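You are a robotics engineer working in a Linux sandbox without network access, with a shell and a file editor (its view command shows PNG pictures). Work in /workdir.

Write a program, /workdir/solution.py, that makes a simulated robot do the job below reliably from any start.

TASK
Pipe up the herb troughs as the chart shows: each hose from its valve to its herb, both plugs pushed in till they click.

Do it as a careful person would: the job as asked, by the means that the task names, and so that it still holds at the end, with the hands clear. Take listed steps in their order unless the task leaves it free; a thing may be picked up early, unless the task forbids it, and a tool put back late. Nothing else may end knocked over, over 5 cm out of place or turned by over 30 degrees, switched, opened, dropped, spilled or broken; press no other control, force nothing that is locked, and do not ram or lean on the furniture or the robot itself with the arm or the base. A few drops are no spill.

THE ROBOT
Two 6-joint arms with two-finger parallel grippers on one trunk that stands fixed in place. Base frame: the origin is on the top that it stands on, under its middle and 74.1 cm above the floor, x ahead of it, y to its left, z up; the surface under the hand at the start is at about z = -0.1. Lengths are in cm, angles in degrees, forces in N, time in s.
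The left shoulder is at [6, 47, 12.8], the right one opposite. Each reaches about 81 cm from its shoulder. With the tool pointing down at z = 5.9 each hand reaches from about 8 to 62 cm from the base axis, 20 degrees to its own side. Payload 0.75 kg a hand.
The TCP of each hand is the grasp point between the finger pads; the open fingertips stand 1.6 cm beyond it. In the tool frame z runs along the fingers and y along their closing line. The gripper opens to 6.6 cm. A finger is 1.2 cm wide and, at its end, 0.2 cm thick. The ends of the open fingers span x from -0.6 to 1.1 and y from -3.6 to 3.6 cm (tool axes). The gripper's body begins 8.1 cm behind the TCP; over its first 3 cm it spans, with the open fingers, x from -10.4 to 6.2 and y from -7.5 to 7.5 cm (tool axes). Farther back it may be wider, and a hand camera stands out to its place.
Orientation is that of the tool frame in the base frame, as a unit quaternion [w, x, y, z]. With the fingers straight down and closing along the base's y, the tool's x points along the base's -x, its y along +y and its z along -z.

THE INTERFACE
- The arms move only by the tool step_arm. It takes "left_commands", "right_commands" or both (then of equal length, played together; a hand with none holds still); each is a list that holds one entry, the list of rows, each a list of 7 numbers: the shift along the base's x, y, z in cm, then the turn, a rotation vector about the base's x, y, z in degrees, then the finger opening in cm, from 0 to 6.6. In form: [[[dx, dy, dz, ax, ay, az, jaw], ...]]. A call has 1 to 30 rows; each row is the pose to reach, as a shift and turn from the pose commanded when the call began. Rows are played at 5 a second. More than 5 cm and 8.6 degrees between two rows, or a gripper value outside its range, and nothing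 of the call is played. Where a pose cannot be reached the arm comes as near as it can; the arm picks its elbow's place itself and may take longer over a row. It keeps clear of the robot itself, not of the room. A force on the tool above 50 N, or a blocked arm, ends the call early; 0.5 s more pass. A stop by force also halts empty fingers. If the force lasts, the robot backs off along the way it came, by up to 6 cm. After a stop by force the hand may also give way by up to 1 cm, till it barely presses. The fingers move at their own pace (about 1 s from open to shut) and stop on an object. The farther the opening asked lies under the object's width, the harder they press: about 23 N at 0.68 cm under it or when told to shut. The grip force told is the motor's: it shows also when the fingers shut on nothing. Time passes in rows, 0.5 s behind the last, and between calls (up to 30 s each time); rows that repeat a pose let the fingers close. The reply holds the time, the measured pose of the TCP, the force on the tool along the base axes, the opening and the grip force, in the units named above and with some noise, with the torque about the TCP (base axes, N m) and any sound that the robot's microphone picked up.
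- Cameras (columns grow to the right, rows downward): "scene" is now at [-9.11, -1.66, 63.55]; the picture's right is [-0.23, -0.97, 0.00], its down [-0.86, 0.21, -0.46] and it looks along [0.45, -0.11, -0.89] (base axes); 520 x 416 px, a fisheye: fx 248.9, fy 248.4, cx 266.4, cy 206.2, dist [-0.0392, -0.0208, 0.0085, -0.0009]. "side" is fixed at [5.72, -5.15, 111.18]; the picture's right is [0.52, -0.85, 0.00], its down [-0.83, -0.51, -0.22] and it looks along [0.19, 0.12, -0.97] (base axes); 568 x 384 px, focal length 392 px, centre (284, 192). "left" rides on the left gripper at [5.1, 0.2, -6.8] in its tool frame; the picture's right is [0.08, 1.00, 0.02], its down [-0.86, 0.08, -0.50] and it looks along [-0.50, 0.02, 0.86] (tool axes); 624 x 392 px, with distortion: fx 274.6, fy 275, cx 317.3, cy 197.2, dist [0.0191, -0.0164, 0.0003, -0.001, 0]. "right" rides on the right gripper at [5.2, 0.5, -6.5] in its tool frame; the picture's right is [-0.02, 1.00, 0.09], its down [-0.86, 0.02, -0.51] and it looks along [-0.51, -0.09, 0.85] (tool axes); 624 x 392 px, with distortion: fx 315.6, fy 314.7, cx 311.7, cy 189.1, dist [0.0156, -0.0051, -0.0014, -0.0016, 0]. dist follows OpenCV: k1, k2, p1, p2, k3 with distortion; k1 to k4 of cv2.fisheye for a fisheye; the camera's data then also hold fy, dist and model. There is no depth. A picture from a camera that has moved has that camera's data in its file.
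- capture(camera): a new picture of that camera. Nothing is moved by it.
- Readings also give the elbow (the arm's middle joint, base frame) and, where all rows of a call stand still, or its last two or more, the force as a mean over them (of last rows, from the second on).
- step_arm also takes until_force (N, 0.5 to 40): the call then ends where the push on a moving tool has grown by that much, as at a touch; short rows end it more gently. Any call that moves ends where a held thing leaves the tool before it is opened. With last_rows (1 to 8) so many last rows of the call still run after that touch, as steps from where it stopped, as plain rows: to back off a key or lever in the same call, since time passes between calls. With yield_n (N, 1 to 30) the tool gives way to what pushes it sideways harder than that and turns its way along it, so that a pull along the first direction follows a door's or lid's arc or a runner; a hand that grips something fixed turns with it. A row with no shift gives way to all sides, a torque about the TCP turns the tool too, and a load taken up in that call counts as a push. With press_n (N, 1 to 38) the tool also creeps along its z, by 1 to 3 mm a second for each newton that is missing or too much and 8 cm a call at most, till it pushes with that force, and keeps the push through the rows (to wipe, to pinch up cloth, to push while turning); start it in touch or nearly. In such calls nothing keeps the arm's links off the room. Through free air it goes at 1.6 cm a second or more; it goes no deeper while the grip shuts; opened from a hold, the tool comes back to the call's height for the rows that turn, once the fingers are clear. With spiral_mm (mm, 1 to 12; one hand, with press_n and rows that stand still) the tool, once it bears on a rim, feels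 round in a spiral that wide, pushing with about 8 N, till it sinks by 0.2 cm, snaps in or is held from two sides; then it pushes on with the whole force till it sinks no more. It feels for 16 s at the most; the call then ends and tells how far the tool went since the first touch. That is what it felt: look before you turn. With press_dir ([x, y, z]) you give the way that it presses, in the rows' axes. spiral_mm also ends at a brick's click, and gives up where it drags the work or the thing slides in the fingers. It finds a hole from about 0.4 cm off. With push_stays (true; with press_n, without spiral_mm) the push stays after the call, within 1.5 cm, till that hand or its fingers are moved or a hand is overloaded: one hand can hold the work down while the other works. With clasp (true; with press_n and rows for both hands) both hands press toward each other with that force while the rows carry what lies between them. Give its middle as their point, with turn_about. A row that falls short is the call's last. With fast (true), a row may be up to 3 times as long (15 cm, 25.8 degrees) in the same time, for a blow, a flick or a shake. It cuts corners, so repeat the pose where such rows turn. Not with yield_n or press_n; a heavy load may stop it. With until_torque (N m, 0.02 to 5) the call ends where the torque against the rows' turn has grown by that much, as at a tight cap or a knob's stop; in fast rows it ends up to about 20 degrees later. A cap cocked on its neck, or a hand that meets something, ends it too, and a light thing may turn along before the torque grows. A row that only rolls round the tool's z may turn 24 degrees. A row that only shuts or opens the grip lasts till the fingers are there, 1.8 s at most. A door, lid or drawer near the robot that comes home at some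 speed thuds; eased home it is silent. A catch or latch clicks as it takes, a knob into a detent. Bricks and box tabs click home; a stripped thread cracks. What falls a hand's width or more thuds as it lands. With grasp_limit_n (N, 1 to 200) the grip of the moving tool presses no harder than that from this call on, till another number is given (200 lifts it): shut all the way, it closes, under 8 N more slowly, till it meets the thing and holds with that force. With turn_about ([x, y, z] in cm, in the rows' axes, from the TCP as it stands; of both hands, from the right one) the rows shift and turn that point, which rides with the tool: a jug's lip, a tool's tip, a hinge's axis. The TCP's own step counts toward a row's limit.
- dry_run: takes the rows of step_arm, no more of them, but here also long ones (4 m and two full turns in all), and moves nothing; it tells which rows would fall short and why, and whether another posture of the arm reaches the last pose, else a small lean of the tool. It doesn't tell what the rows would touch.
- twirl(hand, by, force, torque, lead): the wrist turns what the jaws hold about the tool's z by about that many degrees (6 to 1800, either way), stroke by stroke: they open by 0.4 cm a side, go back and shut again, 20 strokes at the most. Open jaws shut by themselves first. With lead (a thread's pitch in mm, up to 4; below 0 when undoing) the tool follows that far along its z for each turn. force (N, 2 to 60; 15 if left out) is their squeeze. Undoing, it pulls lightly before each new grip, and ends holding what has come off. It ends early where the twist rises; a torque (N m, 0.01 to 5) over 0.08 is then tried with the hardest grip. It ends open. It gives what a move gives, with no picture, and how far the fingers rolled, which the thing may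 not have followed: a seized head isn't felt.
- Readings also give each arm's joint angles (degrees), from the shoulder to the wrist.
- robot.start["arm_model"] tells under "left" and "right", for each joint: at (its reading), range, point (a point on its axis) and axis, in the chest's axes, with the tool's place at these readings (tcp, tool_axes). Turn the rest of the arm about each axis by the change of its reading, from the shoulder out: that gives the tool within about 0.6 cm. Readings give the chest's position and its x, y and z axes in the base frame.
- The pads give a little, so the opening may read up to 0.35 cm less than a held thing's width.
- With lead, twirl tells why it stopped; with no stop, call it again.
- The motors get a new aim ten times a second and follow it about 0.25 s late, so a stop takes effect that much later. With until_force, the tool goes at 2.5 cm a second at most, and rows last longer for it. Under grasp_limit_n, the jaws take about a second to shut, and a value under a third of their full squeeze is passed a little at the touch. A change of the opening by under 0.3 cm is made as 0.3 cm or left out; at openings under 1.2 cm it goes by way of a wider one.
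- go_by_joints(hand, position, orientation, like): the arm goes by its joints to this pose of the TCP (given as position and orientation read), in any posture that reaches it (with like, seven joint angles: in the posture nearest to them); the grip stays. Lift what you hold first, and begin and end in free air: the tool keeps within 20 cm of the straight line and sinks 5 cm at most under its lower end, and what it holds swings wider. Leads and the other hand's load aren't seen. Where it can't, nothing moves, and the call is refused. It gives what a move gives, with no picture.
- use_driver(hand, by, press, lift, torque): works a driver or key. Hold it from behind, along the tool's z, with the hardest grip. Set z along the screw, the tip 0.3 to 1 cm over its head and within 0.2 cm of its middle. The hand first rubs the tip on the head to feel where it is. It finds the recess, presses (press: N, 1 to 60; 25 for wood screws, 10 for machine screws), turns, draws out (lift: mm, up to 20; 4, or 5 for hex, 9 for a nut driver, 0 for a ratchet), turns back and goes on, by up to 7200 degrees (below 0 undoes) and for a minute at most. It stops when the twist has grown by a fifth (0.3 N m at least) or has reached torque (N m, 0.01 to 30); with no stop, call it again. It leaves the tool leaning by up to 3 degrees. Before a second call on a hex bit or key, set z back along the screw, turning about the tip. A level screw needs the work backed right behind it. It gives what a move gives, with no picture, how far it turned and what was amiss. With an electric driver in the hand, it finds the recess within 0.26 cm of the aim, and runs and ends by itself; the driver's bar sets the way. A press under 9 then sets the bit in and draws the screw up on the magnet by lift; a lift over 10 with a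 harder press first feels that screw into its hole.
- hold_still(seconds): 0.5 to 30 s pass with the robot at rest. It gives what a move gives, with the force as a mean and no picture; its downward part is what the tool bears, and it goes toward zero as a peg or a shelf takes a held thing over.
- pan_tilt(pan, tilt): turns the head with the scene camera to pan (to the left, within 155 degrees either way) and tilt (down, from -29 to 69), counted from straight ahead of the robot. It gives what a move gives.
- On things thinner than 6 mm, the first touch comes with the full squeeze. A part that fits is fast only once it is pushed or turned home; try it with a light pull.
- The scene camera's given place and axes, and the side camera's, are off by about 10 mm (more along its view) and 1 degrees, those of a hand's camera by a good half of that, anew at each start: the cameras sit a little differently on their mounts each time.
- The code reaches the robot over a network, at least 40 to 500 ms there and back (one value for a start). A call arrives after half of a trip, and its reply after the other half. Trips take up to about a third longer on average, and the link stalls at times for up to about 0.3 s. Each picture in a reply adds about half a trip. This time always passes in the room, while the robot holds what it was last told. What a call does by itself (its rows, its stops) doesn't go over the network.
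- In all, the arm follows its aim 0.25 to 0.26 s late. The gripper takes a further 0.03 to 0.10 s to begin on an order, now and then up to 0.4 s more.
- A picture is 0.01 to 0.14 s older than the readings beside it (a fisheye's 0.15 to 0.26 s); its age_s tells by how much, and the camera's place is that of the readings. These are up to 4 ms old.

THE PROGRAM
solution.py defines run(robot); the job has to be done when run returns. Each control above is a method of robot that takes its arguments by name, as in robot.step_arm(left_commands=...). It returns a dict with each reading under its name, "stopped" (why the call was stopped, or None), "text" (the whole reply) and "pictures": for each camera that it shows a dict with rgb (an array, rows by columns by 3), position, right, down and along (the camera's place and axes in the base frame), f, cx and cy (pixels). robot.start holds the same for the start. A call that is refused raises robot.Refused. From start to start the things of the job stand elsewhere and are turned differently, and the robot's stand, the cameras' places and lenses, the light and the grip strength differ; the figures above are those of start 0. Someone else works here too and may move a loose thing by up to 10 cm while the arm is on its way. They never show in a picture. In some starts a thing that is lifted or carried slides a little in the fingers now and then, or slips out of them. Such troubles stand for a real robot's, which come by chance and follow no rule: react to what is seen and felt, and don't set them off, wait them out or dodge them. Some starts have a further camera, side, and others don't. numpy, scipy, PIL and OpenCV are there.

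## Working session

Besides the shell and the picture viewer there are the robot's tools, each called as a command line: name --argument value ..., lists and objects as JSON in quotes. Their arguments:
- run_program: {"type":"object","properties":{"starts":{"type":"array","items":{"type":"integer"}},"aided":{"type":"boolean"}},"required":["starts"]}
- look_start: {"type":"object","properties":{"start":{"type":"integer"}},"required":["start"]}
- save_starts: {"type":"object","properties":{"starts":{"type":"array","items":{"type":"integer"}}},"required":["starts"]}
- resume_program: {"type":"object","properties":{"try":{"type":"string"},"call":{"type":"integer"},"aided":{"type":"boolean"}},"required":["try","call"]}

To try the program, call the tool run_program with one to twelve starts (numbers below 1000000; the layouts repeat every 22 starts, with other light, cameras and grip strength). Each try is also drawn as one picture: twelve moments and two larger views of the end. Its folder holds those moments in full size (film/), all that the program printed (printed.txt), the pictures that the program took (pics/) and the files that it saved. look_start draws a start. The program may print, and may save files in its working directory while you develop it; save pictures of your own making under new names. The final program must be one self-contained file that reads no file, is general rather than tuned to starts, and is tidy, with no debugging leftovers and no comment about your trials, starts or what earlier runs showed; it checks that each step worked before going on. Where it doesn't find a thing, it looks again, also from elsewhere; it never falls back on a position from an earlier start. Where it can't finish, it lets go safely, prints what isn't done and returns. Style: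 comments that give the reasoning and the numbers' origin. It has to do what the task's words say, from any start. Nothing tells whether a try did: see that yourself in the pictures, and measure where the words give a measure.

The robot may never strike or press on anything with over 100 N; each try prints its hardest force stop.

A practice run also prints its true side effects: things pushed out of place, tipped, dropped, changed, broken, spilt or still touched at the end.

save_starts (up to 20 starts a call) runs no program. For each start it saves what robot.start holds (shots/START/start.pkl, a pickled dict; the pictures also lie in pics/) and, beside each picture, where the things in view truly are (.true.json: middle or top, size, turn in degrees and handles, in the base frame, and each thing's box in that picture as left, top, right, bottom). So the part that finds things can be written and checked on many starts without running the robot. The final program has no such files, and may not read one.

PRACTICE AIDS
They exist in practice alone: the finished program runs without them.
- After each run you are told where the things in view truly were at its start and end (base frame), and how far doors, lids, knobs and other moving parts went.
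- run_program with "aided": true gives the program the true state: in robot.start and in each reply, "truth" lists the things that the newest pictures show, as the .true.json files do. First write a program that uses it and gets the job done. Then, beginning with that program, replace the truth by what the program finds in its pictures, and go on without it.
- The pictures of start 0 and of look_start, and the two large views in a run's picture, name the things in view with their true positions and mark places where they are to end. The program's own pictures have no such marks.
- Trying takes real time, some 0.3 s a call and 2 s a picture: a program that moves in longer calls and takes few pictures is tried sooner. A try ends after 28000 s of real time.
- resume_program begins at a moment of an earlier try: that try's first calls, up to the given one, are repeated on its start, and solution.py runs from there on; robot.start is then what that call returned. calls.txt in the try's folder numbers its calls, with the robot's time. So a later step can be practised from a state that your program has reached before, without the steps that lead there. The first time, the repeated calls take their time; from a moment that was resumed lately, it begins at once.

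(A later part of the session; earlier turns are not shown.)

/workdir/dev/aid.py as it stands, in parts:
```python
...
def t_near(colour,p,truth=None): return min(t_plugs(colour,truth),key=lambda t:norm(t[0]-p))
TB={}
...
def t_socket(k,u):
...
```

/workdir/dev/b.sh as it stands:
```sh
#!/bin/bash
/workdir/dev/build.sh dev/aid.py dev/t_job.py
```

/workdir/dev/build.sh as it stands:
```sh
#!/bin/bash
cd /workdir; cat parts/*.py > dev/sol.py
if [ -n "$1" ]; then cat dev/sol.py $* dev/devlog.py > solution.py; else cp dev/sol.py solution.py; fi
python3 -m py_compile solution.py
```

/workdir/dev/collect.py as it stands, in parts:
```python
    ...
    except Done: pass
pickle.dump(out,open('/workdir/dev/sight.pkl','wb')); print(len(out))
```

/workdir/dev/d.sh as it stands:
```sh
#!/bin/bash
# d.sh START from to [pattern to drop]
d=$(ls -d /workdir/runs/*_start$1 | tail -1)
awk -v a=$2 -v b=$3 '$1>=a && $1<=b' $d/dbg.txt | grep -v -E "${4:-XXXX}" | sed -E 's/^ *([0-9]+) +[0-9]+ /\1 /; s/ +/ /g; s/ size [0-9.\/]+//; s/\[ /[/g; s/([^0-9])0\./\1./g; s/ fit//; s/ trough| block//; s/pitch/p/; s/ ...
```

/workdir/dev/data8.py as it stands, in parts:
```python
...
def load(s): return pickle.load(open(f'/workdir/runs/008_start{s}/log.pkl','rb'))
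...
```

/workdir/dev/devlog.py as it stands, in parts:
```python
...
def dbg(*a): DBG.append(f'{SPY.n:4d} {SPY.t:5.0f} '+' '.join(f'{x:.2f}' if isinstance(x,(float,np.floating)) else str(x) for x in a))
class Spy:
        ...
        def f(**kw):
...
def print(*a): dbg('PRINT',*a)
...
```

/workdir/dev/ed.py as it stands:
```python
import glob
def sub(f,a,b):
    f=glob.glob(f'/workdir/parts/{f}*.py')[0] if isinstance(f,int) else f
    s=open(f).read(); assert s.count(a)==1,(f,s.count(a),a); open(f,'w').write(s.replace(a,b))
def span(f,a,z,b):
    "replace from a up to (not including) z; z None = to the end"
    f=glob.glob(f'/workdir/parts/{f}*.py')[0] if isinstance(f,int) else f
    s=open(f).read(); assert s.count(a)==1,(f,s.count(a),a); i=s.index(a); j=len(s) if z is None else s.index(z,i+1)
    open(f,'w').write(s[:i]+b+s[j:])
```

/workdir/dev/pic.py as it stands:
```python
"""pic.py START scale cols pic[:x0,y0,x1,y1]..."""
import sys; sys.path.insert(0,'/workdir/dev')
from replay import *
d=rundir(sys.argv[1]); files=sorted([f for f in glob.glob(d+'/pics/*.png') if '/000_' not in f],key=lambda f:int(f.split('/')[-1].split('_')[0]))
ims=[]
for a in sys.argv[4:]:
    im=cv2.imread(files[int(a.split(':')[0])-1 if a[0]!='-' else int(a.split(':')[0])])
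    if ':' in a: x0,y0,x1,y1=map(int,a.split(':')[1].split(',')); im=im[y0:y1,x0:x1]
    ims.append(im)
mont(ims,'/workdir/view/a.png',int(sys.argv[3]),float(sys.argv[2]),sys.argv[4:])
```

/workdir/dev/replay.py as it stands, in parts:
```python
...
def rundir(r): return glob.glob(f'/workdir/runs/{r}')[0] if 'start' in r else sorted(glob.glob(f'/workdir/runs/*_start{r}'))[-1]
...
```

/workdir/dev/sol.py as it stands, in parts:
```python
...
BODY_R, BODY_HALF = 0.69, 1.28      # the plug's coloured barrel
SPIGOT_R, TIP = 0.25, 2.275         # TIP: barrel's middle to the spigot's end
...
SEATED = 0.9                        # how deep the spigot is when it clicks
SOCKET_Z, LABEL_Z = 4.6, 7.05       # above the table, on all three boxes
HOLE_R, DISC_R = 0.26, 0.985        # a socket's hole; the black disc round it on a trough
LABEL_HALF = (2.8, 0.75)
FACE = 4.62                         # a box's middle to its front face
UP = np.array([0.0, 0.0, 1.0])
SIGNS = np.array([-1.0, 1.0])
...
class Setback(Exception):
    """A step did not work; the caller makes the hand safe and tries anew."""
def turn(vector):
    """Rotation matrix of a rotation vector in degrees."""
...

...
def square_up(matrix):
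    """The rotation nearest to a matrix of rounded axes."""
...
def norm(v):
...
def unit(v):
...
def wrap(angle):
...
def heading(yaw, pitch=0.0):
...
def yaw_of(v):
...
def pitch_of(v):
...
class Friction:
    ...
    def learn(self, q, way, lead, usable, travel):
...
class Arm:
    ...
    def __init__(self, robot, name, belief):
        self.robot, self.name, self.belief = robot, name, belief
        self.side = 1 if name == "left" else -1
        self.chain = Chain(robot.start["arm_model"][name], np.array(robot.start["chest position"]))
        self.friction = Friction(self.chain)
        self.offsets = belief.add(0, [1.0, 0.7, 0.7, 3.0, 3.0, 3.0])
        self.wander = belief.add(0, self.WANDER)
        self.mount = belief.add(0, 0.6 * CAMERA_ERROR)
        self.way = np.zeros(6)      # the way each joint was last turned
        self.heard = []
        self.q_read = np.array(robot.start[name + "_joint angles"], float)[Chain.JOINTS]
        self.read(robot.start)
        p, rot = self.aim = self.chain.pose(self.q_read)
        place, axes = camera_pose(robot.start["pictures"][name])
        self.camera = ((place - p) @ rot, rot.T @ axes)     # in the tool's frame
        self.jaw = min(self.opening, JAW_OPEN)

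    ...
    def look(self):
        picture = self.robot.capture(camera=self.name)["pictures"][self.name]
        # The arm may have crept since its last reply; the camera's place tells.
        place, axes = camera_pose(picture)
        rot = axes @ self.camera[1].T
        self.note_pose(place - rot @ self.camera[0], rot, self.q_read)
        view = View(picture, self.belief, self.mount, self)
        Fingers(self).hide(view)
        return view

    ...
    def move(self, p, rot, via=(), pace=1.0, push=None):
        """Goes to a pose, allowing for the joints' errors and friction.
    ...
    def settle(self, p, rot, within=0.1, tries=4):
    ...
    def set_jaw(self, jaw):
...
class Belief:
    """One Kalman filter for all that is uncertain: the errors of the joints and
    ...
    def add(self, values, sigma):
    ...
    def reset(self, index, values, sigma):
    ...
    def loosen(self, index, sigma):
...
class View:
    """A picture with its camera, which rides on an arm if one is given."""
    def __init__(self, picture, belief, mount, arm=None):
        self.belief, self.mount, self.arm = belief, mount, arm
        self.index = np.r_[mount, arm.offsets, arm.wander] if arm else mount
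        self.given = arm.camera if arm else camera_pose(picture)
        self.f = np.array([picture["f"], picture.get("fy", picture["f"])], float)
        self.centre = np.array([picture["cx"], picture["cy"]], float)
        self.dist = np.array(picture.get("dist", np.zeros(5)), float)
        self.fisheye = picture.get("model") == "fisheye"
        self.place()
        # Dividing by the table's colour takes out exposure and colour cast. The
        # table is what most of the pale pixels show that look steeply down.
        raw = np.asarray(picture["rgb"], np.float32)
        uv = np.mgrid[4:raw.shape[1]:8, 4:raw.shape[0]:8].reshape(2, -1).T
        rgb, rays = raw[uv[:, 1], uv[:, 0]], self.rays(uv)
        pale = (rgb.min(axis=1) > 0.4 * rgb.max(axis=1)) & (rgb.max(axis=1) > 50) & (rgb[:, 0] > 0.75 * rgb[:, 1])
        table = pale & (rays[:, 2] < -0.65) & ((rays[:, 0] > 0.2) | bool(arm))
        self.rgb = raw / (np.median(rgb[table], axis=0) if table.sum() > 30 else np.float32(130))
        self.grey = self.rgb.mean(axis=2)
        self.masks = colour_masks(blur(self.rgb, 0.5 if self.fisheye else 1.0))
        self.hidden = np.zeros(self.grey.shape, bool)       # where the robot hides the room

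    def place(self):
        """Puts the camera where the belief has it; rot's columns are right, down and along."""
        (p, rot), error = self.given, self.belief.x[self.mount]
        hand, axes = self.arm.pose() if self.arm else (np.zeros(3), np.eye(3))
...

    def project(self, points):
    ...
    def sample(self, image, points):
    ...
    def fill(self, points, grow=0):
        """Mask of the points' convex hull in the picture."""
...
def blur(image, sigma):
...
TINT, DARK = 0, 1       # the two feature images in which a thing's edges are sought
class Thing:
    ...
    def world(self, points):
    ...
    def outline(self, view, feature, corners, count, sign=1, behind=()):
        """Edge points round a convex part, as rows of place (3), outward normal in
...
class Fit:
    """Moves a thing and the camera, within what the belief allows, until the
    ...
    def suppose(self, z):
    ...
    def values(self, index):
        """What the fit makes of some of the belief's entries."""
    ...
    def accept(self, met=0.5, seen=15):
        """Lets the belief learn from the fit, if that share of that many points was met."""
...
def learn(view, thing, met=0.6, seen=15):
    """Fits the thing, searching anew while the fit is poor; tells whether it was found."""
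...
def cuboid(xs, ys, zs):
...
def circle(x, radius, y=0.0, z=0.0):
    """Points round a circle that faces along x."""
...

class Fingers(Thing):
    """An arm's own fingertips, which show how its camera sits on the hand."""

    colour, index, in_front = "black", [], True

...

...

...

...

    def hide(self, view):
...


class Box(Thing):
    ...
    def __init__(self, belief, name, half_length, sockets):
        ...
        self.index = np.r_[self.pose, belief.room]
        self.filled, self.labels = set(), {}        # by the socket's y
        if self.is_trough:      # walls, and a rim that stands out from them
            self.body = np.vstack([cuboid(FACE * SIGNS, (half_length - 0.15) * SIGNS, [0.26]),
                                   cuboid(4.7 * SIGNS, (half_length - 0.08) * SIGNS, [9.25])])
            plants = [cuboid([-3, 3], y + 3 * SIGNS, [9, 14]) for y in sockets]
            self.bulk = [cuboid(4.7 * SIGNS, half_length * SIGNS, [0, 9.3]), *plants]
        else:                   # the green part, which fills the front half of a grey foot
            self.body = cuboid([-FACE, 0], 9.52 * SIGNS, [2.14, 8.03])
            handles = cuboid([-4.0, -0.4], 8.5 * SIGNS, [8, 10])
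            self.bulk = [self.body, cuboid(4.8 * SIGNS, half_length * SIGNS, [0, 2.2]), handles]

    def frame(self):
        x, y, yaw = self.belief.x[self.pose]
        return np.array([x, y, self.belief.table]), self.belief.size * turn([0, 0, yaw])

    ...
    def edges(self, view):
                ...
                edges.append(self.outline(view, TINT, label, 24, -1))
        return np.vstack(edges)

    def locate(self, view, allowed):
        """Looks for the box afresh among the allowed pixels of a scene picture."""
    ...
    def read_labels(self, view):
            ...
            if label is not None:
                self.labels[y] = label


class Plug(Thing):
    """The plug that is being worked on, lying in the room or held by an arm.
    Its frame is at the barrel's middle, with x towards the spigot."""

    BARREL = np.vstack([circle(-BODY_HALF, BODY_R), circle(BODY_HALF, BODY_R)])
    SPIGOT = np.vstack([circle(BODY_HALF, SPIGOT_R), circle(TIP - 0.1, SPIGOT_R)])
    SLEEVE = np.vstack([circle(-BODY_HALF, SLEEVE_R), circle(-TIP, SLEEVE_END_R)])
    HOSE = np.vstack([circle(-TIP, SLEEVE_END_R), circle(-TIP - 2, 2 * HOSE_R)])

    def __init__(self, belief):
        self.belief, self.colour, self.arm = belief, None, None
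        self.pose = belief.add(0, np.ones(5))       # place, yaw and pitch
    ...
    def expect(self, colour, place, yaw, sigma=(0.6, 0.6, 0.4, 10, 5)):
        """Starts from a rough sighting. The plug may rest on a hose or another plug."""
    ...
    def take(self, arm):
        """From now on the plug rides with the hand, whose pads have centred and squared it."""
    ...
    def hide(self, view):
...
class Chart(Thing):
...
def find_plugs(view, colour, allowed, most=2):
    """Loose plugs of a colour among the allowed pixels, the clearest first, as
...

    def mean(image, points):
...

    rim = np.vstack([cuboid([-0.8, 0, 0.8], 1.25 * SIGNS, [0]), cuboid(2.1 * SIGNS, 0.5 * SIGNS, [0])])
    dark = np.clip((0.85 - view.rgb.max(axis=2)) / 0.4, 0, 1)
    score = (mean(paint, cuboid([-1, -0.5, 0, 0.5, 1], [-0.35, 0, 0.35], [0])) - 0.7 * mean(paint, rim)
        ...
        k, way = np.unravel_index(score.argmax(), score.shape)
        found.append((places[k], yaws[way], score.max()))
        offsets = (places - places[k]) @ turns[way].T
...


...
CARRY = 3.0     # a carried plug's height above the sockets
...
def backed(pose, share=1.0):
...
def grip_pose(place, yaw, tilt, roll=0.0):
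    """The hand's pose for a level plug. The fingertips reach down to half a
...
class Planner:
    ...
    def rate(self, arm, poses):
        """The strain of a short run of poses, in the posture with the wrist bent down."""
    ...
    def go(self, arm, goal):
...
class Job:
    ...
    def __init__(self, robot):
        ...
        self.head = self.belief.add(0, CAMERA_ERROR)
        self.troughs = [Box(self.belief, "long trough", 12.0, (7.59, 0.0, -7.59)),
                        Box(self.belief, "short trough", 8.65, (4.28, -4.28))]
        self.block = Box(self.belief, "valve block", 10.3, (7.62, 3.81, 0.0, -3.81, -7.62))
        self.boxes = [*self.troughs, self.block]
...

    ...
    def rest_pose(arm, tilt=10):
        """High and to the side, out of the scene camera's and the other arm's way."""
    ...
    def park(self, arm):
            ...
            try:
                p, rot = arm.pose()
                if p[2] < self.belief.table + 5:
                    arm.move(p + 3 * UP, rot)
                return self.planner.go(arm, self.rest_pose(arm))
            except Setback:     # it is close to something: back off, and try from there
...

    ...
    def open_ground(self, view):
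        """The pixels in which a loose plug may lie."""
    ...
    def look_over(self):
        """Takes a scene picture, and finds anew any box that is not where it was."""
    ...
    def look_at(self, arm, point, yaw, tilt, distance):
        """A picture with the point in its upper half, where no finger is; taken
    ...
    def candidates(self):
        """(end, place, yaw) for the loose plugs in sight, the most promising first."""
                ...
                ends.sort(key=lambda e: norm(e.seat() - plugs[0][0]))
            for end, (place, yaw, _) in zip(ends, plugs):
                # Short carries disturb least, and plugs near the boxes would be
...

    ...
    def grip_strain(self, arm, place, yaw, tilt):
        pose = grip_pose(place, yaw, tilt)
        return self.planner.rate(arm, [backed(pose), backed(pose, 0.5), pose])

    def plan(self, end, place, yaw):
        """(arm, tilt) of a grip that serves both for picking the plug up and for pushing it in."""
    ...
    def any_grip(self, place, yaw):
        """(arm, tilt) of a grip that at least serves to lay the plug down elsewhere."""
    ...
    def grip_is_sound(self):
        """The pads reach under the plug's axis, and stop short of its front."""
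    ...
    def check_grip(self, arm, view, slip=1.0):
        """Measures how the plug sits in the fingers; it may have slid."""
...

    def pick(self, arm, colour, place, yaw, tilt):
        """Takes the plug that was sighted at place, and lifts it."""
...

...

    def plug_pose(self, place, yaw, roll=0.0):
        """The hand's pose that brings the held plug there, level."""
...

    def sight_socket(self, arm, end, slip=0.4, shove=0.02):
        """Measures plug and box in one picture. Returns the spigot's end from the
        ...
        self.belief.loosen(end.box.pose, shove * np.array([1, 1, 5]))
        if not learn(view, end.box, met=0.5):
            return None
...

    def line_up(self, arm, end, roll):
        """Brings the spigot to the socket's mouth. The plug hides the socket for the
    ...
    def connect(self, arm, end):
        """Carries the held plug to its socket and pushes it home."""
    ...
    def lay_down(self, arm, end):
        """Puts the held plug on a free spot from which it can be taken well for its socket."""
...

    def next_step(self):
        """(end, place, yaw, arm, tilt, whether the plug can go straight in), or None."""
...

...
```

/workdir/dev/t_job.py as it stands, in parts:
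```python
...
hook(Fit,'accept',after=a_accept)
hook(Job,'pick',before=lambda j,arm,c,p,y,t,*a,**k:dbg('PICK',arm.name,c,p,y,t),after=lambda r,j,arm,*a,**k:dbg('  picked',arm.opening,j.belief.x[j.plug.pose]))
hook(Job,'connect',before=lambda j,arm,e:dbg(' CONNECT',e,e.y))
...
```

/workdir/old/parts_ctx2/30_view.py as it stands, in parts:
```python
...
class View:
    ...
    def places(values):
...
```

```bash
cd /workdir && python3 - <<'EOF'
import sys; sys.path.insert(0,'dev')
from ed import *
span(30,"        # Dividing by the table's colour","        self.grey =","""        raw = np.asarray(picture["rgb"], np.float32)
        self.table_colour = self.find_table_colour(raw)
        self.rgb = raw / self.table_colour      # this takes out exposure and colour cast
""")
sub(30,'''    def place(self):
''','''    def find_table_colour(self, raw):
        """The table is what most of the pale pixels show that look steeply down."""
        uv = np.mgrid[4:raw.shape[1]:8, 4:raw.shape[0]:8].reshape(2, -1).T
        rgb, rays = raw[uv[:, 1], uv[:, 0]], self.rays(uv)
        table = (rays[:, 2] < -0.6) & ((rays[:, 0] > 0.2) | bool(self.arm))
        known = self.arm and self.arm.table_colour
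        if known is None:
            table &= (rgb.min(axis=1) > 0.4 * rgb.max(axis=1)) & (rgb.max(axis=1) > 50) & (rgb[:, 0] > 0.75 * rgb[:, 1])
            return np.median(rgb[table] if table.any() else rgb, axis=0)
        # Close up little of it shows, and that in the hand's shadow, about half as bright.
        share = rgb / known
        table &= share.min(axis=1) > np.maximum(0.72 * share.max(axis=1), 0.3)
        return np.median(rgb[table], axis=0) if table.sum() > 100 else 0.45 * known

    def place(self):
''')
sub(20,"        Fingers(self).hide(view)\n","        if self.table_colour is None:\n            self.table_colour = view.table_colour\n        Fingers(self).hide(view)\n")
sub(20,"        self.heard = []\n","        self.heard, self.table_colour = [], None\n")
sub(40,'''class Fingers(Thing):''','''def rounded(corners, radius):
    """Points on a cuboid whose edges are rounded off."""
    octant = unit(cuboid(*[[0, 0.45, 1]] * 3)[1:])
    return (corners[:, None] + radius * (octant - 1) * np.sign(corners - corners.mean(axis=0))[:, None]).reshape(-1, 3)


class Fingers(Thing):''')
sub(40,"        self.filled, self.labels = set(), {}        # by the socket's y\n","        self.filled, self.labels = set(), {}        # by the socket's y\n        self.marks = np.zeros((0, 6))               # points on the digits' edges, and the way into the paint\n")
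sub(40,"self.body = cuboid([-FACE, 0], 9.52 * SIGNS, [2.14, 8.03])","self.body = rounded(cuboid([-FACE, 0], 9.52 * SIGNS, [2.14, 8.03]), 0.3)")
sub(40,'''        return np.vstack(edges)

    def locate''','''        if len(self.marks):
            points, inward = self.marks[:, :3], self.marks[:, 3:]
            normals = unit(view.project(self.world(points + 0.01 * inward)) - view.project(self.world(points)))
            edges.append(np.c_[points, normals, np.full(len(points), DARK)])
        return np.vstack(edges)

    def locate''')
sub(40,'''                self.labels[y] = label
''','''                self.labels[y] = label
                if not self.is_trough:
                    self.trace_digit(view, y)

    def trace_digit(self, view, y):
        """Notes a digit's outline: between the fingers it is often all that shows of the block."""
        steps = np.linspace(-0.72, 0.72, 60)
        field = cuboid([-FACE], y + steps, LABEL_Z + steps).reshape(60, 60, 3)
        patch = blur(view.sample(view.grey, self.world(field)), 1.0)
        paint = np.uint8(patch > np.percentile(patch, [20, 97]).mean())
        j, i = np.vstack(cv2.findContours(paint, cv2.RETR_LIST, cv2.CHAIN_APPROX_NONE)[0])[::10, 0].T
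        inward = unit(np.dstack([0 * patch, *np.gradient(patch)]))
        self.marks = np.vstack([self.marks, np.c_[field[i, j], inward[i, j]]])
''')
EOF
dev/b.sh; cat > dev/cal_box.py <<'EOF'
import sys; sys.path.insert(0,'dev')
from data8 import *
S=pickle.load(open('dev/sight.pkl','rb'))
class A:
    table_colour=None; offsets=wander=np.zeros(0,int)
    def pose(s): return np.zeros(3),np.eye(3)
class M(Thing):
    in_front=False
    def __init__(s,B,k):
        s.B=B; s.k=k; s.colour='green' if k=='v' else 'clay'
        s.sockets={'v':(7.62,3.81,0,-3.81,-7.62),'l':(7.59,0,-7.59),'s':(4.28,-4.28)}[k]
        if k=='v': s.names='holeR front back half z0 z1 bevel'; v=[.3,-FACE,0,9.52,2.14,8.03,.3]
        else: h=12 if k=='l' else 8.65; s.names='holeR x0 half0 z0 x1 half1 z1 discR discx labw labh labz labx'; v=[.3,FACE,h-.15,.26,4.7,h-.08,9.25,.985,-FACE,2.8,.75,7.05,-FACE]
        s.index=B.add(v,np.full(len(v),.12))
    def frame(s): return np.zeros(3),np.eye(3)
    def parts(s):
        v=s.B.x[s.index]; P=[]
        if s.k=='v': P.append((TINT,rounded(cuboid(v[1:3],v[3]*SIGNS,v[4:6]),v[6]),90,1))
        else: P.append((TINT,np.vstack([cuboid(v[1]*SIGNS,v[2]*SIGNS,[v[3]]),cuboid(v[4]*SIGNS,v[5]*SIGNS,[v[6]])]),90,1))
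        for y in s.sockets:
            if y not in s.filled:
                P.append((DARK,circle(-FACE,v[0],y,SOCKET_Z),12,1))
                if s.k!='v': P.append((TINT,circle(v[8],v[7],y,SOCKET_Z),20,-1))
            if s.k!='v': P.append((TINT,cuboid([v[12]],y+v[9]*SIGNS,v[11]+v[10]*SIGNS),24,-1))
        return P
    def edges(s,view): return np.vstack([s.outline(view,*p) for p in s.parts()])
class F(Fit):
    def search(s,rng): pass
    def linearise(s):
        def px(z): s.suppose(z); e=s.thing.edges(s.view); return e,s.view.project(e[:,:3])
        mv=np.stack([px(s.z+2e-2*e)[1] for e in np.eye(len(s.z))],-1); e,uv=px(s.z)
        J=(mv-uv[...,None]); J[:,:,abs(J).max((0,1))>3]=0
        return e,uv,J/2e-2
for k in sys.argv[1]:
    B=Belief(); m=B.add(0,np.ones(6)); T=M(B,k); E=[]; last=None
    for e in S:
        if e['box'][0]==k and (last is None or norm(e['p']-last)>1.5): E.append(e); last=e['p']
    arms={}
    for it in range(2):
        B.reset(T.index,B.x[T.index].copy(),np.full(len(T.index),.08)); met=[]
        for e in E:
            a=arms.setdefault((e['run'],e['arm']),A()); a.camera=e['p'],e['rot']; B.reset(m,0,[.2,.2,.2,1,1,1])
            v=View(dict(e['cam'],rgb=cv2.imread(e['file'])[...,::-1]),B,m,a); v.hidden=np.unpackbits(e['hidden']).reshape(v.grey.shape)>0
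            if a.table_colour is None: a.table_colour=v.table_colour
            T.filled=e['filled']; f=F(v,T); f.accept(.6); met.append(f.met)
        print(k,len(E),np.percentile(met,[5,50]),*[f'{n}={x:.3f}±{sd:.2f}' for n,x,sd in zip(T.names.split(),B.x[T.index],np.sqrt(B.cov[T.index,T.index]))])
EOF
python3 dev/cal_box.py vls
```

```text
v 96 [0.72 0.95] holeR=0.295±0.00 front=-4.611±0.02 back=0.049±0.03 half=9.589±0.01 z0=2.092±0.01 z1=8.168±0.01 bevel=0.234±0.03
v 96 [0.7  0.94] holeR=0.295±0.00 front=-4.603±0.02 back=0.053±0.03 half=9.592±0.01 z0=2.089±0.01 z1=8.168±0.01 bevel=0.228±0.03
l 52 [0.91 0.97] holeR=0.288±0.00 x0=4.573±0.02 half0=11.784±0.02 z0=0.302±0.02 x1=4.570±0.02 half1=11.808±0.01 z1=9.184±0.01 discR=1.015±0.00 discx=-4.607±0.01 labw=2.766±0.01 labh=0.724±0.00 labz=7.077±0.01 labx=-4.644±0.01
l 52 [0.91 0.97] holeR=0.288±0.00 x0=4.579±0.02 half0=11.779±0.02 z0=0.310±0.02 x1=4.554±0.02 half1=11.804±0.01 z1=9.183±0.01 discR=1.015±0.00 discx=-4.605±0.01 labw=2.765±0.01 labh=0.724±0.00 labz=7.077±0.01 labx=-4.643±0.01
s 53 [0.87 0.95] holeR=0.285±0.01 x0=4.600±0.02 half0=8.490±0.02 z0=0.289±0.02 x1=4.567±0.02 half1=8.530±0.01 z1=9.201±0.01 discR=1.015±0.00 discx=-4.611±0.01 labw=2.780±0.01 labh=0.729±0.00 labz=7.081±0.01 labx=-4.642±0.02
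s 53 [0.89 0.96] holeR=0.285±0.01 x0=4.600±0.02 half0=8.490±0.02 z0=0.290±0.02 x1=4.548±0.02 half1=8.531±0.01 z1=9.200±0.01 discR=1.015±0.00 discx=-4.610±0.01 labw=2.779±0.01 labh=0.729±0.00 labz=7.082±0.01 labx=-4.643±0.02
```

```bash
cd /workdir && python3 - <<'EOF'
import sys; sys.path.insert(0,'dev')
from ed import *
sub(10,"4.6, 7.05 ","4.6, 7.08 ")
sub(10,"0.26, 0.985 ","0.29, 1.015 ")
sub(10,"(2.8, 0.75)","(2.78, 0.73)")
span(40,"        if self.is_trough:      # walls","    def frame(self):\n        x, y, yaw","""        if self.is_trough:
            self.body = cuboid(4.57 * SIGNS, half_length * SIGNS, [0.3, 9.19])
            plants = [cuboid([-3, 3], y + 3 * SIGNS, [9, 14]) for y in sockets]
            self.bulk = [cuboid(4.7 * SIGNS, (half_length + 0.2) * SIGNS, [0, 9.3]), *plants]
        else:       # the green part, which fills the front half of a grey foot
            self.body = rounded(cuboid([-FACE, 0.05], half_length * SIGNS, [2.09, 8.17]), 0.23)
            handles = cuboid([-4.0, -0.4], 8.5 * SIGNS, [8, 10])
            self.bulk = [self.body, cuboid(4.8 * SIGNS, (half_length + 0.7) * SIGNS, [0, 2.2]), handles]

""")
sub(60,'"long trough", 12.0,','"long trough", 11.79,'); sub(60,'"short trough", 8.65,','"short trough", 8.51,'); sub(60,'"valve block", 10.3,','"valve block", 9.59,')
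sub(40,"dark = np.clip((0.85 - view.rgb.max(axis=2)) / 0.4, 0, 1)","dark = allowed * np.clip((0.85 - view.rgb.max(axis=2)) / 0.4, 0, 1)")
sub(40,"found.append((places[k], yaws[way], score.max()))","found.append((places[k], yaws[way]))")
sub(60,"for end, (place, yaw, _) in zip","for end, (place, yaw) in zip")
span(60,"    def pick(self","    def plug_pose",'''    def inspect(self, arm, colour, place):
        """Measures the plug that was sighted at place from above, and returns that picture."""
        view = self.look_at(arm, place, 0, 0, 21)
        if view is None:
            raise Setback("the plug cannot be looked at")
        near = view.fill(place + cuboid([-4, 4], [-4, 4], [0])) & self.open_ground(view)
        for at, yaw in sorted(find_plugs(view, colour, near), key=lambda plug: norm(plug[0] - place)):
            guesses = []
            for more in (0, 180, 45, -45, 90, -90, 135, -135):      # a hose across it can mislead
                self.plug.expect(colour, at, yaw + more)
                fit = Fit(view, self.plug)
                guesses.append((fit.met, fit.values(self.plug.pose)[3]))
                if fit.met > 0.85:
                    break
            self.plug.expect(colour, at, max(guesses)[1])
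            if learn(view, self.plug, met=0.5):
                return view
        raise Setback("the plug is not where it was seen")

    def way_in(self, view):
        """How far behind the plug the fingers can come down without catching another
        hose, and how far it must then be drawn back to get it out from under one."""
        place, axes = self.plug.frame()
        along, across = np.arange(-7, 4, 0.25), np.arange(-1.9, 2, 0.1)
        spots = place + cuboid(along, across, [0]) @ turn([0, 0, yaw_of(axes[:, 0])]).T
        black = (view.rgb.max(axis=2) < 0.42) & ~view.masks[self.plug.colour] & self.open_ground(view)
        for part in (Plug.SPIGOT, Plug.SLEEVE):
            black &= ~view.fill(self.plug.world(part), 2)
        black = view.sample(black, spots).reshape(len(along), -1)
        own_hose = 0.65 * (along < -2)
        foreign = np.maximum(0.1 * black.sum(axis=1) - own_hose - 0.1, 0)
        blocked = foreign + 0.1 * black[:, abs(across) > 0.95].sum(axis=1)
        run_up = min(np.arange(0, 5.1, 0.5), key=lambda back: blocked[abs(along + back) < 1].mean() + 0.04 * back)
        crossings = along[(foreign > 0.15) & (along > -run_up) & (along < 3.3)]
        return run_up, 3.5 - crossings.min() if len(crossings) else 0.0

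    def follow_plug(self, arm):
        """Looks again at the lying plug; the fingers may have stirred it through a hose."""
        view = arm.look()
        self.belief.loosen(self.plug.pose, [0.03, 0.03, 0.01, 1, 0.5])
        if not learn(view, self.plug, met=0.7):
            self.belief.loosen(self.plug.pose, [0.6, 0.5, 0.05, 8, 3])
            if not learn(view, self.plug, met=0.45):
                raise Setback("the plug has moved")

    def pick(self, arm, tilt, run_up, draw_back):
        """Takes the plug that was inspected, and lifts it."""
        def grip(back=0.0, lift=0.0):
            at, axes = self.plug.frame()
            yaw = yaw_of(axes[:, 0])
            at[2] = max(at[2], self.belief.table + BODY_R - 0.35)   # the table is known to about 3 mm
            return grip_pose(at - back * heading(yaw) + lift * UP, yaw, tilt)

        arm.jaw = self.JAW
        self.planner.go(arm, grip(run_up + 4, 8))
        for back, lift in ((1.5, 4), (0.6, 1.8)):
            self.follow_plug(arm)
            arm.move(*grip(run_up + back, lift), pace=0.5)
        self.follow_plug(arm)
        arm.settle(*grip(run_up + 0.5, 1.5), tries=3)
        if run_up:
            arm.move(*grip(0.3, 0.2), via=[grip(run_up, 0.3)], pace=0.25, push=np.zeros(3))
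            self.follow_plug(arm)
        for _ in range(3):
            arm.move(*grip(), pace=0.25, push=np.zeros(3))
            self.follow_plug(arm)
            if (abs(arm.pose()[0] - grip()[0]) < [0.25, 0.25, 0.1]).all():
                break
        backward = -heading(yaw_of(self.plug.frame()[1][:, 0]))
        arm.set_jaw(0)
        self.plug.take(arm)
        if not 1.0 < arm.opening < 1.6:
            raise Setback("the fingers did not shut on the plug alone")
        p, rot = arm.pose()
        p = p + draw_back * backward
        arm.move(p + 2.5 * UP, rot, via=[(p + 0.4 * UP, rot)], pace=0.5)
        self.check_grip(arm, arm.look())
        if not self.grip_is_sound():
            raise Setback("the plug sits badly in the fingers")
        arm.move(p + (SOCKET_Z + CARRY - BODY_R) * UP, rot)

''')
span(60,'    def next_step(self):',None,'''    def next_plug(self):
        """(end, place, arm) for the most promising plug that can go straight in,
        else for any plug; None if none is in sight."""
        options = self.candidates()
        for end, place, yaw in options:
            grip = self.plan(end, place, yaw)
            if grip:
                return end, place, grip[0]
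        for end, place, _ in options:
            return end, place, self.arms[int(place[1] < 0)]
        return None

    def handle(self, end, place, arm):
        run_up, draw_back = self.way_in(self.inspect(arm, end.colour, place))
        place, axes = self.plug.frame()
        direct = self.plan(end, place, yaw_of(axes[:, 0]))
        grip = direct or self.any_grip(place, yaw_of(axes[:, 0]))
        if grip is None:
            raise Setback("the plug cannot be taken as it lies")
        if grip[0] is not arm:
            self.park(arm)
        self.pick(*grip, run_up, draw_back)
        if not direct:
            raise Setback("it has to be laid down another way first")
        self.connect(grip[0], end)

    def work(self):
        for _ in range(25):
            self.look_over()
            step = self.next_plug()
            if step is None:
                return
            try:
                self.handle(*step)
            except Setback as setback:
                print(f"{step[0]}: {setback}")
                step[0].setbacks += 1
                if self.plug.arm:
                    self.lay_down(self.plug.arm, step[0])
            for arm in self.arms:
                self.park(arm)
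''')
sub(60,'''                p, rot = arm.pose()
                if p[2] <''','''                p, rot = arm.pose()
                if norm(p - self.rest_pose(arm)[0]) < 4:
                    return
                if p[2] <''')
sub(60,"        return self.planner.rate(arm, [backed(pose), backed(pose, 0.5), pose])","        return self.planner.rate(arm, [(p - back * heading(yaw) + lift * UP, rot) for back, lift in ((4, 8), (2, 3), (0, 0))])")
sub(60,"        pose = grip_pose(place, yaw, tilt)\n        return self.planner.rate","        p, rot = grip_pose(place, yaw, tilt)\n        return self.planner.rate")
sub(60,"if not learn(view, end.box, met=0.5):","if not learn(view, end.box, met=0.55, seen=12):")
sub('dev/t_job.py',"before=lambda j,arm,c,p,y,t,*a,**k:dbg('PICK',arm.name,c,p,y,t)","before=lambda j,arm,t,*a,**k:dbg('PICK',arm.name,j.plug.colour,j.belief.x[j.plug.pose],*a,t)")
EOF
cat > dev/t_x.py <<'EOF'


def work_in(self, arm, end, roll):
    (p, rot), mouth = self.line_up(arm, end, roll)
    axis = heading(end.box.yaw); arm.heard.clear(); key=end.box.name[0]
    def cycle(p,rot,mouth,amp,push):
        tw=[turn(axis*way*amp) for way in (1,-1)]
        arm.move(p,rot,via=[(mouth+t@(p-mouth),t@rot) for t in tw],push=push)
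    for depth in (-0.15,0,0.15,0.3): cycle(p+depth*axis,rot,mouth,5,np.clip(6*depth,0,4)*axis)
    s0=None; F=2.0; last=0; down=0; lastd=0
    amp=25 if self.planner.rate(arm,[(p,turn(axis*w*25)@rot) for w in(1,-1)])<np.inf else 15
    for k in range(22):
        if any('snap' in s for s in arm.heard): return True
        self.belief.loosen(self.plug.pose,[0,0.02,0,1.5,0])
        tip=self.sight_socket(arm,end,slip=1.0,shove=0.1)
        tp,td=t_near(self.plug.colour,self.plug.frame()[0]); so,yaw=t_socket(key,end.y); R=turn([0,0,yaw])
        if s0 is None: s0=so
        d=((tp+td*TIP*TB[key]['s']-so)@R)[0]; sh=((so-s0)@R)[0]
        bd=square_up(self.plug.frame()[1])[:,0]
        dbg('X',k,f'F{F:.1f}/{down} a{amp} d {d:.2f} y {wrap(yaw_of(td)-yaw):.0f} p {pitch_of(td):.0f} box {sh:.2f} bel {-9 if tip is None else tip[0]:.2f} y {wrap(yaw_of(bd)-end.box.yaw):.0f} p {pitch_of(bd):.0f}')
        if d<0.05 and k>2: break
        if sh-last<0.08 and d-lastd<0.04 and k>0: F=min(F+1,14)
        if k>=14: down=2 if k<18 else 4
        last=sh; lastd=max(d,lastd)
        rot=turn([0,0,wrap(end.box.yaw-yaw_of(axis))])@rot; axis=heading(end.box.yaw)
        at,_=arm.pose(); off=td-heading(yaw)*(td@heading(yaw))
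        p=p+axis*((at-p)@axis+0.05)+0.9*off
        mouth=p+self.plug.frame()[0]-at
        if sh>2.0:
            p=p-2.5*axis; arm.move(p,rot,pace=0.3,push=np.zeros(3)); last=-1; continue
        cycle(p,rot,mouth,amp,F*axis-down*UP)
    at, axes = arm.pose()
    for k in range(6): cycle(at-0.15*k*axis,axes,self.plug.frame()[0],15,-3*axis)
    arm.move(at - 3 * axis, axes, pace=0.3, push=np.zeros(3))
    end.misses += 1
    return False
Job.work_in=work_in
EOF
dev/build.sh dev/aid.py dev/t_x.py dev/t_job.py
cat > dev/x.py <<'EOF'
import sys,glob
for d in sorted(glob.glob(f'/workdir/runs/{int(sys.argv[1]):03d}_start*')):
    if sys.argv[2:] and d.split('start')[-1] not in sys.argv[2:]: continue
    print(d[-8:]); cur=[]
    for l in open(d+'/dbg.txt'):
        w=l.split()
        if ' PICK' in l: arm=w[3][0]+w[-1]
        if 'CONNECT' in l: name=w[4][0]+w[8][0]
        if 'work_in roll' in l: cur=[]; head=f'{w[0]} {name} {arm} r{w[4]}'
        if ' X ' in l: cur.append(f'{float(w[4][1:].split("/")[0]):.0f}:{10*float(w[7]):.0f}({w[9]},{w[11]})'+(f'b{10*float(w[13]):.0f}' if abs(float(w[13]))>.12 else '')); amp=w[5]
        if 'work_in ->' in l: print(' ',head,amp,' '.join(cur).replace('-0,','0,').replace('-0)','0)'),w[-1])
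EOF
```

```text
(no output)
```

run_program --starts '[24,31]' --aided true

```text
start 24: the program ran to its end; ended at 960 s after 582 calls; force stops 0; side effects: none; picture: runs/022_start24/film.png
truly, at the start (base frame, cm): drip hose with red plugs middle [15.0, 21.9, -0.2]; red hose plug middle [26.4, 28.2, 0.0], turned -84.0 degrees; red hose plug middle [27.1, 15.8, 0.1], turned -100.0 degrees; drip hose with blue plugs middle [26.5, 14.4, -0.3]; blue hose plug middle [36.8, 18.5, 0.0], turned -91.0 degrees; blue hose plug middle [39.1, 14.4, 0.0], turned -69.0 degrees; drip hose with yellow plugs middle [23.2, 3.3, -0.3]; yellow hose plug middle [35.9, 5.2, 0.0], turned -107.0 degrees; yellow hose plug middle [33.4, -4.7, 0.0], turned -105.0 degrees; drip hose with white plugs middle [27.8, -24.6, -0.2]; white hose plug middle [33.0, -11.9, 0.0], turned -48.0 degrees; white hose plug middle [42.9, -26.9, 0.0], turned -71.0 degrees; drip hose with orange plugs middle [25.5, -38.7, -0.3]; orange hose plug middle [32.2, -25.9, 0.0], turned -54.0 degrees; orange hose plug middle [39.4, -41.0, 0.0], turned -71.0 degrees; long herb trough middle [51.7, -29.0, 6.0], turned -101.0 degrees
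truly, at the end (base frame, cm): drip hose with red plugs middle [36.8, 12.7, 1.7]; red hose plug middle [48.4, 18.5, 4.0], turned -81.0 degrees; red hose plug middle [48.3, 8.6, 3.9], turned -91.0 degrees; drip hose with blue plugs middle [37.6, 13.4, 1.7]; blue hose plug middle [47.1, 27.0, 3.9], turned -79.0 degrees; blue hose plug middle [48.2, 0.9, 3.9], turned -93.0 degrees; drip hose with yellow plugs middle [37.6, -6.9, 1.5]; yellow hose plug middle [48.3, 4.7, 3.9], turned -90.0 degrees; yellow hose plug middle [47.3, -20.2, 3.9], turned -103.0 degrees; drip hose with white plugs middle [36.7, -13.8, 1.7]; white hose plug middle [48.0, -3.1, 3.9], turned -90.0 degrees; white hose plug middle [45.7, -27.7, 3.9], turned -103.0 degrees; drip hose with orange plugs middle [36.5, -19.9, 2.1]; orange hose plug middle [47.9, -6.9, 3.9], turned -92.0 degrees; orange hose plug middle [44.3, -35.3, 3.9], turned -103.0 degrees; long herb trough middle [51.7, -29.0, 6.0], turned -101.0 degrees

start 31: the program ran to its end; ended at 638 s after 428 calls; force stops 0; side effects: none; picture: runs/022_start31/film.png
truly, at the start (base frame, cm): drip hose with red plugs middle [35.6, 40.5, -0.5]; red hose plug middle [49.7, 41.9, -0.1], turned -113.0 degrees; red hose plug middle [39.6, 25.7, -0.1], turned -146.0 degrees; drip hose with blue plugs middle [20.0, 19.1, -0.5]; blue hose plug middle [31.7, 20.6, -0.1], turned -112.0 degrees; blue hose plug middle [30.7, 11.5, -0.1], turned -102.0 degrees; drip hose with yellow plugs middle [32.5, 2.1, -0.4]; yellow hose plug middle [45.9, -1.0, -0.1], turned -138.0 degrees; yellow hose plug middle [37.2, -9.8, -0.1], turned -123.0 degrees; drip hose with white plugs middle [25.6, -8.9, -0.5]; white hose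 plug middle [35.8, -14.8, -0.1], turned -148.0 degrees; white hose plug middle [31.0, -20.2, -0.1], turned -129.0 degrees; drip hose with orange plugs middle [21.4, -32.7, -0.5]; orange hose plug middle [34.6, -34.1, -0.1], turned -115.0 degrees; orange hose plug middle [29.7, -40.1, -0.1], turned -100.0 degrees; long herb trough middle [50.9, -31.8, 5.6], turned -70.0 degrees
truly, at the end (base frame, cm): drip hose with red plugs middle [30.3, 11.7, -0.4]; red hose plug middle [40.7, 10.9, 0.0], turned -113.0 degrees; red hose plug middle [41.2, 14.6, -0.1], turned -58.0 degrees; drip hose with blue plugs middle [35.2, 2.6, 0.4]; blue hose plug middle [48.0, 9.2, 3.6], turned -16.0 degrees; blue hose plug middle [33.3, -10.9, -0.1], turned -151.0 degrees; drip hose with yellow plugs middle [38.6, -14.4, 1.2]; yellow hose plug middle [52.5, -1.2, 3.6], turned -78.0 degrees; yellow hose plug middle [43.0, -26.8, 3.6], turned -72.0 degrees; drip hose with white plugs middle [40.5, -21.1, 1.4]; white hose plug middle [45.5, -33.7, 3.6], turned -71.0 degrees; drip hose with orange plugs middle [32.6, -38.9, 0.6]; orange hose plug middle [33.2, -23.0, 1.0], turned -25.0 degrees; orange hose plug middle [47.9, -40.7, 3.6], turned -70.0 degrees; short herb trough middle [53.5, 13.6, 5.3], turned -15.0 degrees; valve block middle [58.9, -3.7, 3.8], turned -79.0 degrees
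```

```bash
cd /workdir && python3 dev/sum.py 22; python3 dev/x.py 22
```

```text
== 24 (L2) in 10 miss 0 picks 11  582   960
    384  red plug at valve block: socket is not where it was
== 31 (L9) in 6 miss 0 picks 10  428   638
     48  yellow plug at valve block: plug cannot be looked at
    185  blue plug at valve block: plug cannot be looked at
    298  orange plug at valve block: socket is not where it was
    372  orange plug at valve block: plug sits badly in fingers
    398  red plug at valve block: plug sits badly in fingers
    424  red plug at short trough: socket is not where it was
   <run <run_path>.Setback: the socket is not where it was
   <run <run_path>.Setback: a pose is out of the left arm's reach
_start24
  67 wl r28 r0 a25 2:2(0,1) 2:3(0,1) 2:4(0,1) 2:5(0,1) 2:5(0,1) 3:6(0,1) 3:7(0,1) 3:8(0,1) True
  119 wv r28 r10 a25 2:2(0,3) 2:4(1,3) 2:5(0,3) 2:6(0,3) 2:7(0,3) 2:8(0,2) True
  169 yv l35 r-10 a25 2:1(1,2) 2:3(1,2) 2:4(1,2) 2:4(1,1) 3:5(1,1) 3:5(1,2) 4:5(1,2) 5:6(2,2)b2 5:8(1,2)b2 True
  223 yl r35 r0 a25 2:2(0,1) 2:4(0,1) 2:5(0,1) 2:6(0,1) 2:7(1,1) 2:8(1,1) 2:9(1,1) True
  275 bs l35 r10 a25 2:2(2,2) 2:2(1,2) 3:3(1,2) 3:3(1,2) 4:4(1,1) 4:4(1,1) 5:5(1,1) 5:5(1,0) 6:8(1,-1) True
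  330 bv l42 r-10 a25 2:3(1,2) 2:4(1,2) 2:4(1,2) 3:5(1,2) 3:6(1,2) 3:6(1,2) 4:7(1,2) 4:9(1,2) True
  408 rv l35 r0 a25 2:2(1,4) 2:3(0,1) 2:4(0,0) 2:5(0,0) 2:6(0,0) 2:7(0,1) 2:8(1,0) True
  457 rs l35 r0 a25 2:3(1,1) 2:4(1,1) 2:5(1,1) 2:4(1,1) 2:5(1,1) 3:5(1,1) 4:5(1,0) 5:8(1,0) True
  509 ol r28 r-10 a25 2:4(0,0) 2:6(0,1) 2:8(0,1) True
  552 ov r28 r0 a25 2:2(0,2) 2:3(0,3) 2:5(0,2) 2:6(0,0) 2:6(0,0) 3:8(0,0) True
_start31
  67 bs l35 r10 a25 2:1(0,12) 2:1(-1,10) 3:1(0,8) 3:2(0,3) 3:4(0,0) 3:5(0,-1) 3:7(0,-1) True
  116 wv r35 r-10 a25 2:3(0,0) 2:5(0,-1) 2:6(0,-1) 2:7(0,0) True
  159 wl r28 r0 a25 2:3(0,2) 2:5(0,2) 2:5(1,2) 3:7(0,0) True
  205 yl r28 r0 a25 2:3(0,0) 2:4(0,0) 2:5(0,1) 2:7(0,1) 2:8(-1,0) True
  250 yv r35 r10 a25 2:3(0,0) 2:5(0,0) 2:7(0,0) True
  326 ol r28 r0 a25 2:3(0,1) 2:5(0,1) 2:6(0,1) 2:7(0,1) True
```

```bash
cd /workdir; cat > /tmp/f.py <<'EOF'
import glob,numpy as np
np.set_printoptions(suppress=True,precision=2)
for d in sorted(glob.glob('runs/022*')):
    cur=[]
    for l in open(d+'/dbg.txt'):
        w=l.split()
        if 'CONNECT' in l: name=w[4][0]+w[8][0]
        if ' X ' in l: cur.append([float(w[15])-float(w[7]),float(w[17])-float(w[9]),float(w[19])-float(w[11])])
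        if 'work_in ->' in l: c=np.array(cur); print(name,c.mean(0),c.std(0)); cur=[]
EOF
python3 /tmp/f.py; dev/d.sh 24 378 384; dev/d.sh 31 292 298; dev/d.sh 31 356 372;  dev/d.sh 31 418 430 | head -12; grep -A22 "During" runs/022_start31/dbg.txt | grep File
```

```text
wl [ 0.08  0.   -1.12] [0.02 0.   0.33]
wv [ 0.04 -0.33 -2.  ] [0.02 0.47 0.  ]
yv [ 0.04 -1.   -1.78] [0.04 0.   0.42]
yl [-0.03 -0.14 -1.  ] [0.03 0.35 0.  ]
bs [-0.01 -1.11 -2.  ] [0.03 0.31 0.  ]
bv [-0.12 -1.   -2.  ] [0.04 0.   0.  ]
rv [-0.16 -0.29 -1.57] [0.04 0.45 0.49]
rs [-0.07 -1.62 -1.38] [0.07 0.48 0.48]
ol [ 0.06  0.   -1.  ] [0.02 0.   0.  ]
ov [ 0.09  0.   -1.5 ] [0.02 0.   0.5 ]
bs [-0.13  0.   -1.86] [0.03 0.76 1.36]
wv [-0.05 -0.5  -1.25] [0.03 0.5  0.43]
wl [ 0.02 -0.25 -1.75] [0.03 0.43 0.43]
yl [ 0.07  0.6  -0.2 ] [0.01 0.49 0.4 ]
yv [ 0.07  0.   -1.  ] [0.01 0.   0.  ]
ol [ 0.06  0.25 -0.5 ] [0.03 0.43 0.5 ]
378 p147 Plug ok .97/61 z.7 held [.3 .01 1.19 -.41 -38.52] err [.14 .03 .18] y -0 p -3/-1
379 picked 1.29 [.3 .01 1.19 -.41 -38.52]
379 CONNECT the red plug at the valve 7.62
381 p148 Plug ok .97/61 z.2 held [.3 .01 1.18 -.55 -38.22] err [.11 -.06 .21] y -1 p 0/2
381 p148 valve ok .73/26 z.5 err [.06 -.04 .01 .51]
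381 sight [-4.26 -.29 3.03] true [-4.37 -.19 2.91] y 1 p 2
381 work_in roll 0
383 p149 Plug ok .97/61 z.1 held [.3 .01 1.18 -.58 -38.22] err [.05 -.16 .2 ] y -0 p -0/2
383 p149 valve NO .73/11 z.3 err [.06 -.04 .01 .51]
383 sight None true [-3.58 .23 .01] y 1 p 2
384 p150 Plug ok .98/61 z.1 held [.3 . 1.18 -.6 -38.2 ] err [.05 -.16 .2 ] y -0 p -0/2
384 p150 valve NO .80/10 z.2 err [.06 -.04 .01 .51]
384 sight None true [-3.58 .23 .01] y 1 p 2
384 PRINT the red plug at the valve: the socket is not where it was
384 LAY DOWN
293 p110 Plug ok .90/62 z.3 held [.12 -. 1.19 .03 -36.24] err [.22 -.01 .07] y 0 p 1/2
293 p110 valve NO .33/18 z.9 err [.12 -.09 -.06 .07]
293 sight None true [-4.1 -.26 2.8 ] y 0 p 2
293 work_in roll -30
295 p111 Plug ok .87/62 z.1 held [.12 . 1.21 .07 -36.18] err [.2 -.06 .01] y 0 p 0/1
295 p111 valve ok 1.00/15 z.4 err [.09 -.08 -.06 .01]
295 sight [-3.3 -.09 .08] true [-3.45 -.1 .07] y 0 p 1
297 p112 Plug ok .87/62 z.1 held [.12 . 1.21 .07 -36.17] err [.22 -.06 -.05] y 0 p -0/1
297 p112 valve NO 1.00/11 z.3 err [.09 -.08 -.06 .01]
297 sight None true [-2.4 -.03 -.13] y 0 p 1
298 p113 Plug ok .87/62 z.1 held [.11 . 1.22 .09 -36.13] err [.23 -.06 -.05] y 0 p -0/1
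298 p113 valve NO 1.00/10 z.1 err [.09 -.08 -.06 .01]
298 sight None true [-2.4 -.03 -.13] y 0 p 1
298 PRINT the orange plug at the valve: the socket is not where it was
298 LAY DOWN
356 p134 Plug ok .93/61 z2.2 err [.06 -.26 -.06] y -2 p -11/-11
358 p135 Plug ok 1.00/59 z.5 err [-.03 -.25 -. ] y -2 p -12/-11
360 p136 Plug ok 1.00/56 z.3 err [-.04 -.26 .02] y -2 p -12/-11
363 p137 Plug ok .96/53 z.3 err [-.04 -.27 .01] y -2 p -12/-11
365 p138 Plug ok .93/55 z.3 err [-.04 -.27 .02] y -2 p -12/-11
367 p139 Plug ok 1.00/54 z.3 err [-.05 -.27 .02] y -2 p -12/-11
369 p140 Plug ok .95/42 z.5 err [-.05 -.26 .03] y -2 p -12/-11
372 p141 Plug ok .96/55 z.3 held [.47 -. 1.15 .14 -53.35] err [-.06 -.28 .07] y -1 p -11/-10
372 PRINT the orange plug at the valve: the plug sits badly in the fingers
372 LAY DOWN
418 p158 Plug ok .94/62 z.3 held [.45 -.01 1.05 -.17 -29.97] err [.29 -.02 .14] y -1 p -3/0
419 picked 1.24 [.45 -.01 1.05 -.17 -29.97]
419 CONNECT the red plug at the short -4.28
421 p159 Plug NO .41/61 z1.4 held [.45 -.01 1.05 -.17 -29.97] err [.18 -.25 .31] y 13 p -1/36
421 p159 Plug ok .70/70 z2.6 held [.63 -.03 1.15 1.3 .3 ] err [.12 -.27 .08] y 14 p 29/36
421 p159 short NO .09/43 z1.4 err [.41 7.49 -.01 -42.44]
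421 sight None true [1.2 12.39 3.43] y -54 p 36
421 work_in roll 0
423 p160 Plug NO .45/71 z.9 held [.63 -.03 1.15 1.3 .3 ] err [.18 -.23 .39] y 42 p 0/54
423 p160 Plug ok .65/74 z2.5 held [.55 -.01 1.54 3.99 24.21] err [.23 -.23 -.1 ] y 45 p 24/54
423 p160 short NO .13/15 z1.0 err [.61 7.99 -.01 -52.42]
423 sight None true [-.61 12.39 2.32] y -98 p 54
  File "solution.py", line 1586, in run
  File "solution.py", line 1555, in test
  File "solution.py", line 1458, in work
  File "solution.py", line 1517, in g
  File "solution.py", line 1418, in lay_down
  File "solution.py", line 1384, in let_go
  File "solution.py", line 274, in move
```

```bash
cd /workdir && cat > dev/mv.py <<'EOF'
"""mv.py START: true moves of boxes"""
import sys; sys.path.insert(0,'/workdir/dev')
from replay import *
for r in sys.argv[1:]:
    last={}; print(r)
    for e in pickle.load(open(rundir(r)+'/log.pkl','rb'))['log']:
        for t in e.get('o',{}).get('truth',[]):
            if t['name'] in('short herb trough','long herb trough','valve block'):
                v=np.r_[t['centre'][:2],t['yaw']+90]; k=t['name'][0]
                if k in last and (abs(v-last[k][0])>[.7,.7,4]).any(): print('  ',k,last[k][1],last[k][0],'->',e['n'],v)
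                last[k]=v,e['n']
EOF
python3 dev/mv.py 022_start31 021_start31 021_start24 021_start26 021_start28 022_start24; python3 dev/pic.py 31 0.9 3 150 151 158 159 160 -1
```

```text
022_start31
   s 419 [53.5 23.   8. ] -> 420 [53.3 15.3 50. ]
   s 421 [53.3 15.3 50. ] -> 422 [53.1 14.8 60. ]
   s 424 [53.1 14.8 60. ] -> 425 [53.3 13.7 71. ]
021_start31
   v 105 [58.6 -3.3 13. ] -> 106 [57.3 -2.8 14. ]
   l 481 [ 52.5 -31.2  16. ] -> 482 [ 49.7 -32.2  15. ]
   l 482 [ 49.7 -32.2  15. ] -> 483 [ 48.4 -32.8  14. ]
   l 485 [ 48.4 -32.8  14. ] -> 486 [ 42.6 -36.8   6. ]
021_start24
   v 693 [55.6  0.3  5. ] -> 694 [54.  -0.5 -4. ]
   v 694 [54.  -0.5 -4. ] -> 695 [52.9 -0.9 -9. ]
   v 697 [52.9 -0.9 -9. ] -> 698 [ 46.8  -4.3 -10. ]
021_start26
   v 415 [50.6 -2.1  5. ] -> 416 [52.1 -1.7  2. ]
   v 427 [52.8 -1.5  1. ] -> 428 [51.3 -0.7  1. ]
   v 428 [51.3 -0.7  1. ] -> 429 [48.9 -1.7  0. ]
   v 605 [51.7 -1.6 -5. ] -> 606 [49.5 -0.7 -4. ]
   v 606 [49.5 -0.7 -4. ] -> 607 [48.4 -0.6 -6. ]
   v 609 [48.4 -0.6 -6. ] -> 610 [42.1  0.3 -1. ]
021_start28
022_start24
```

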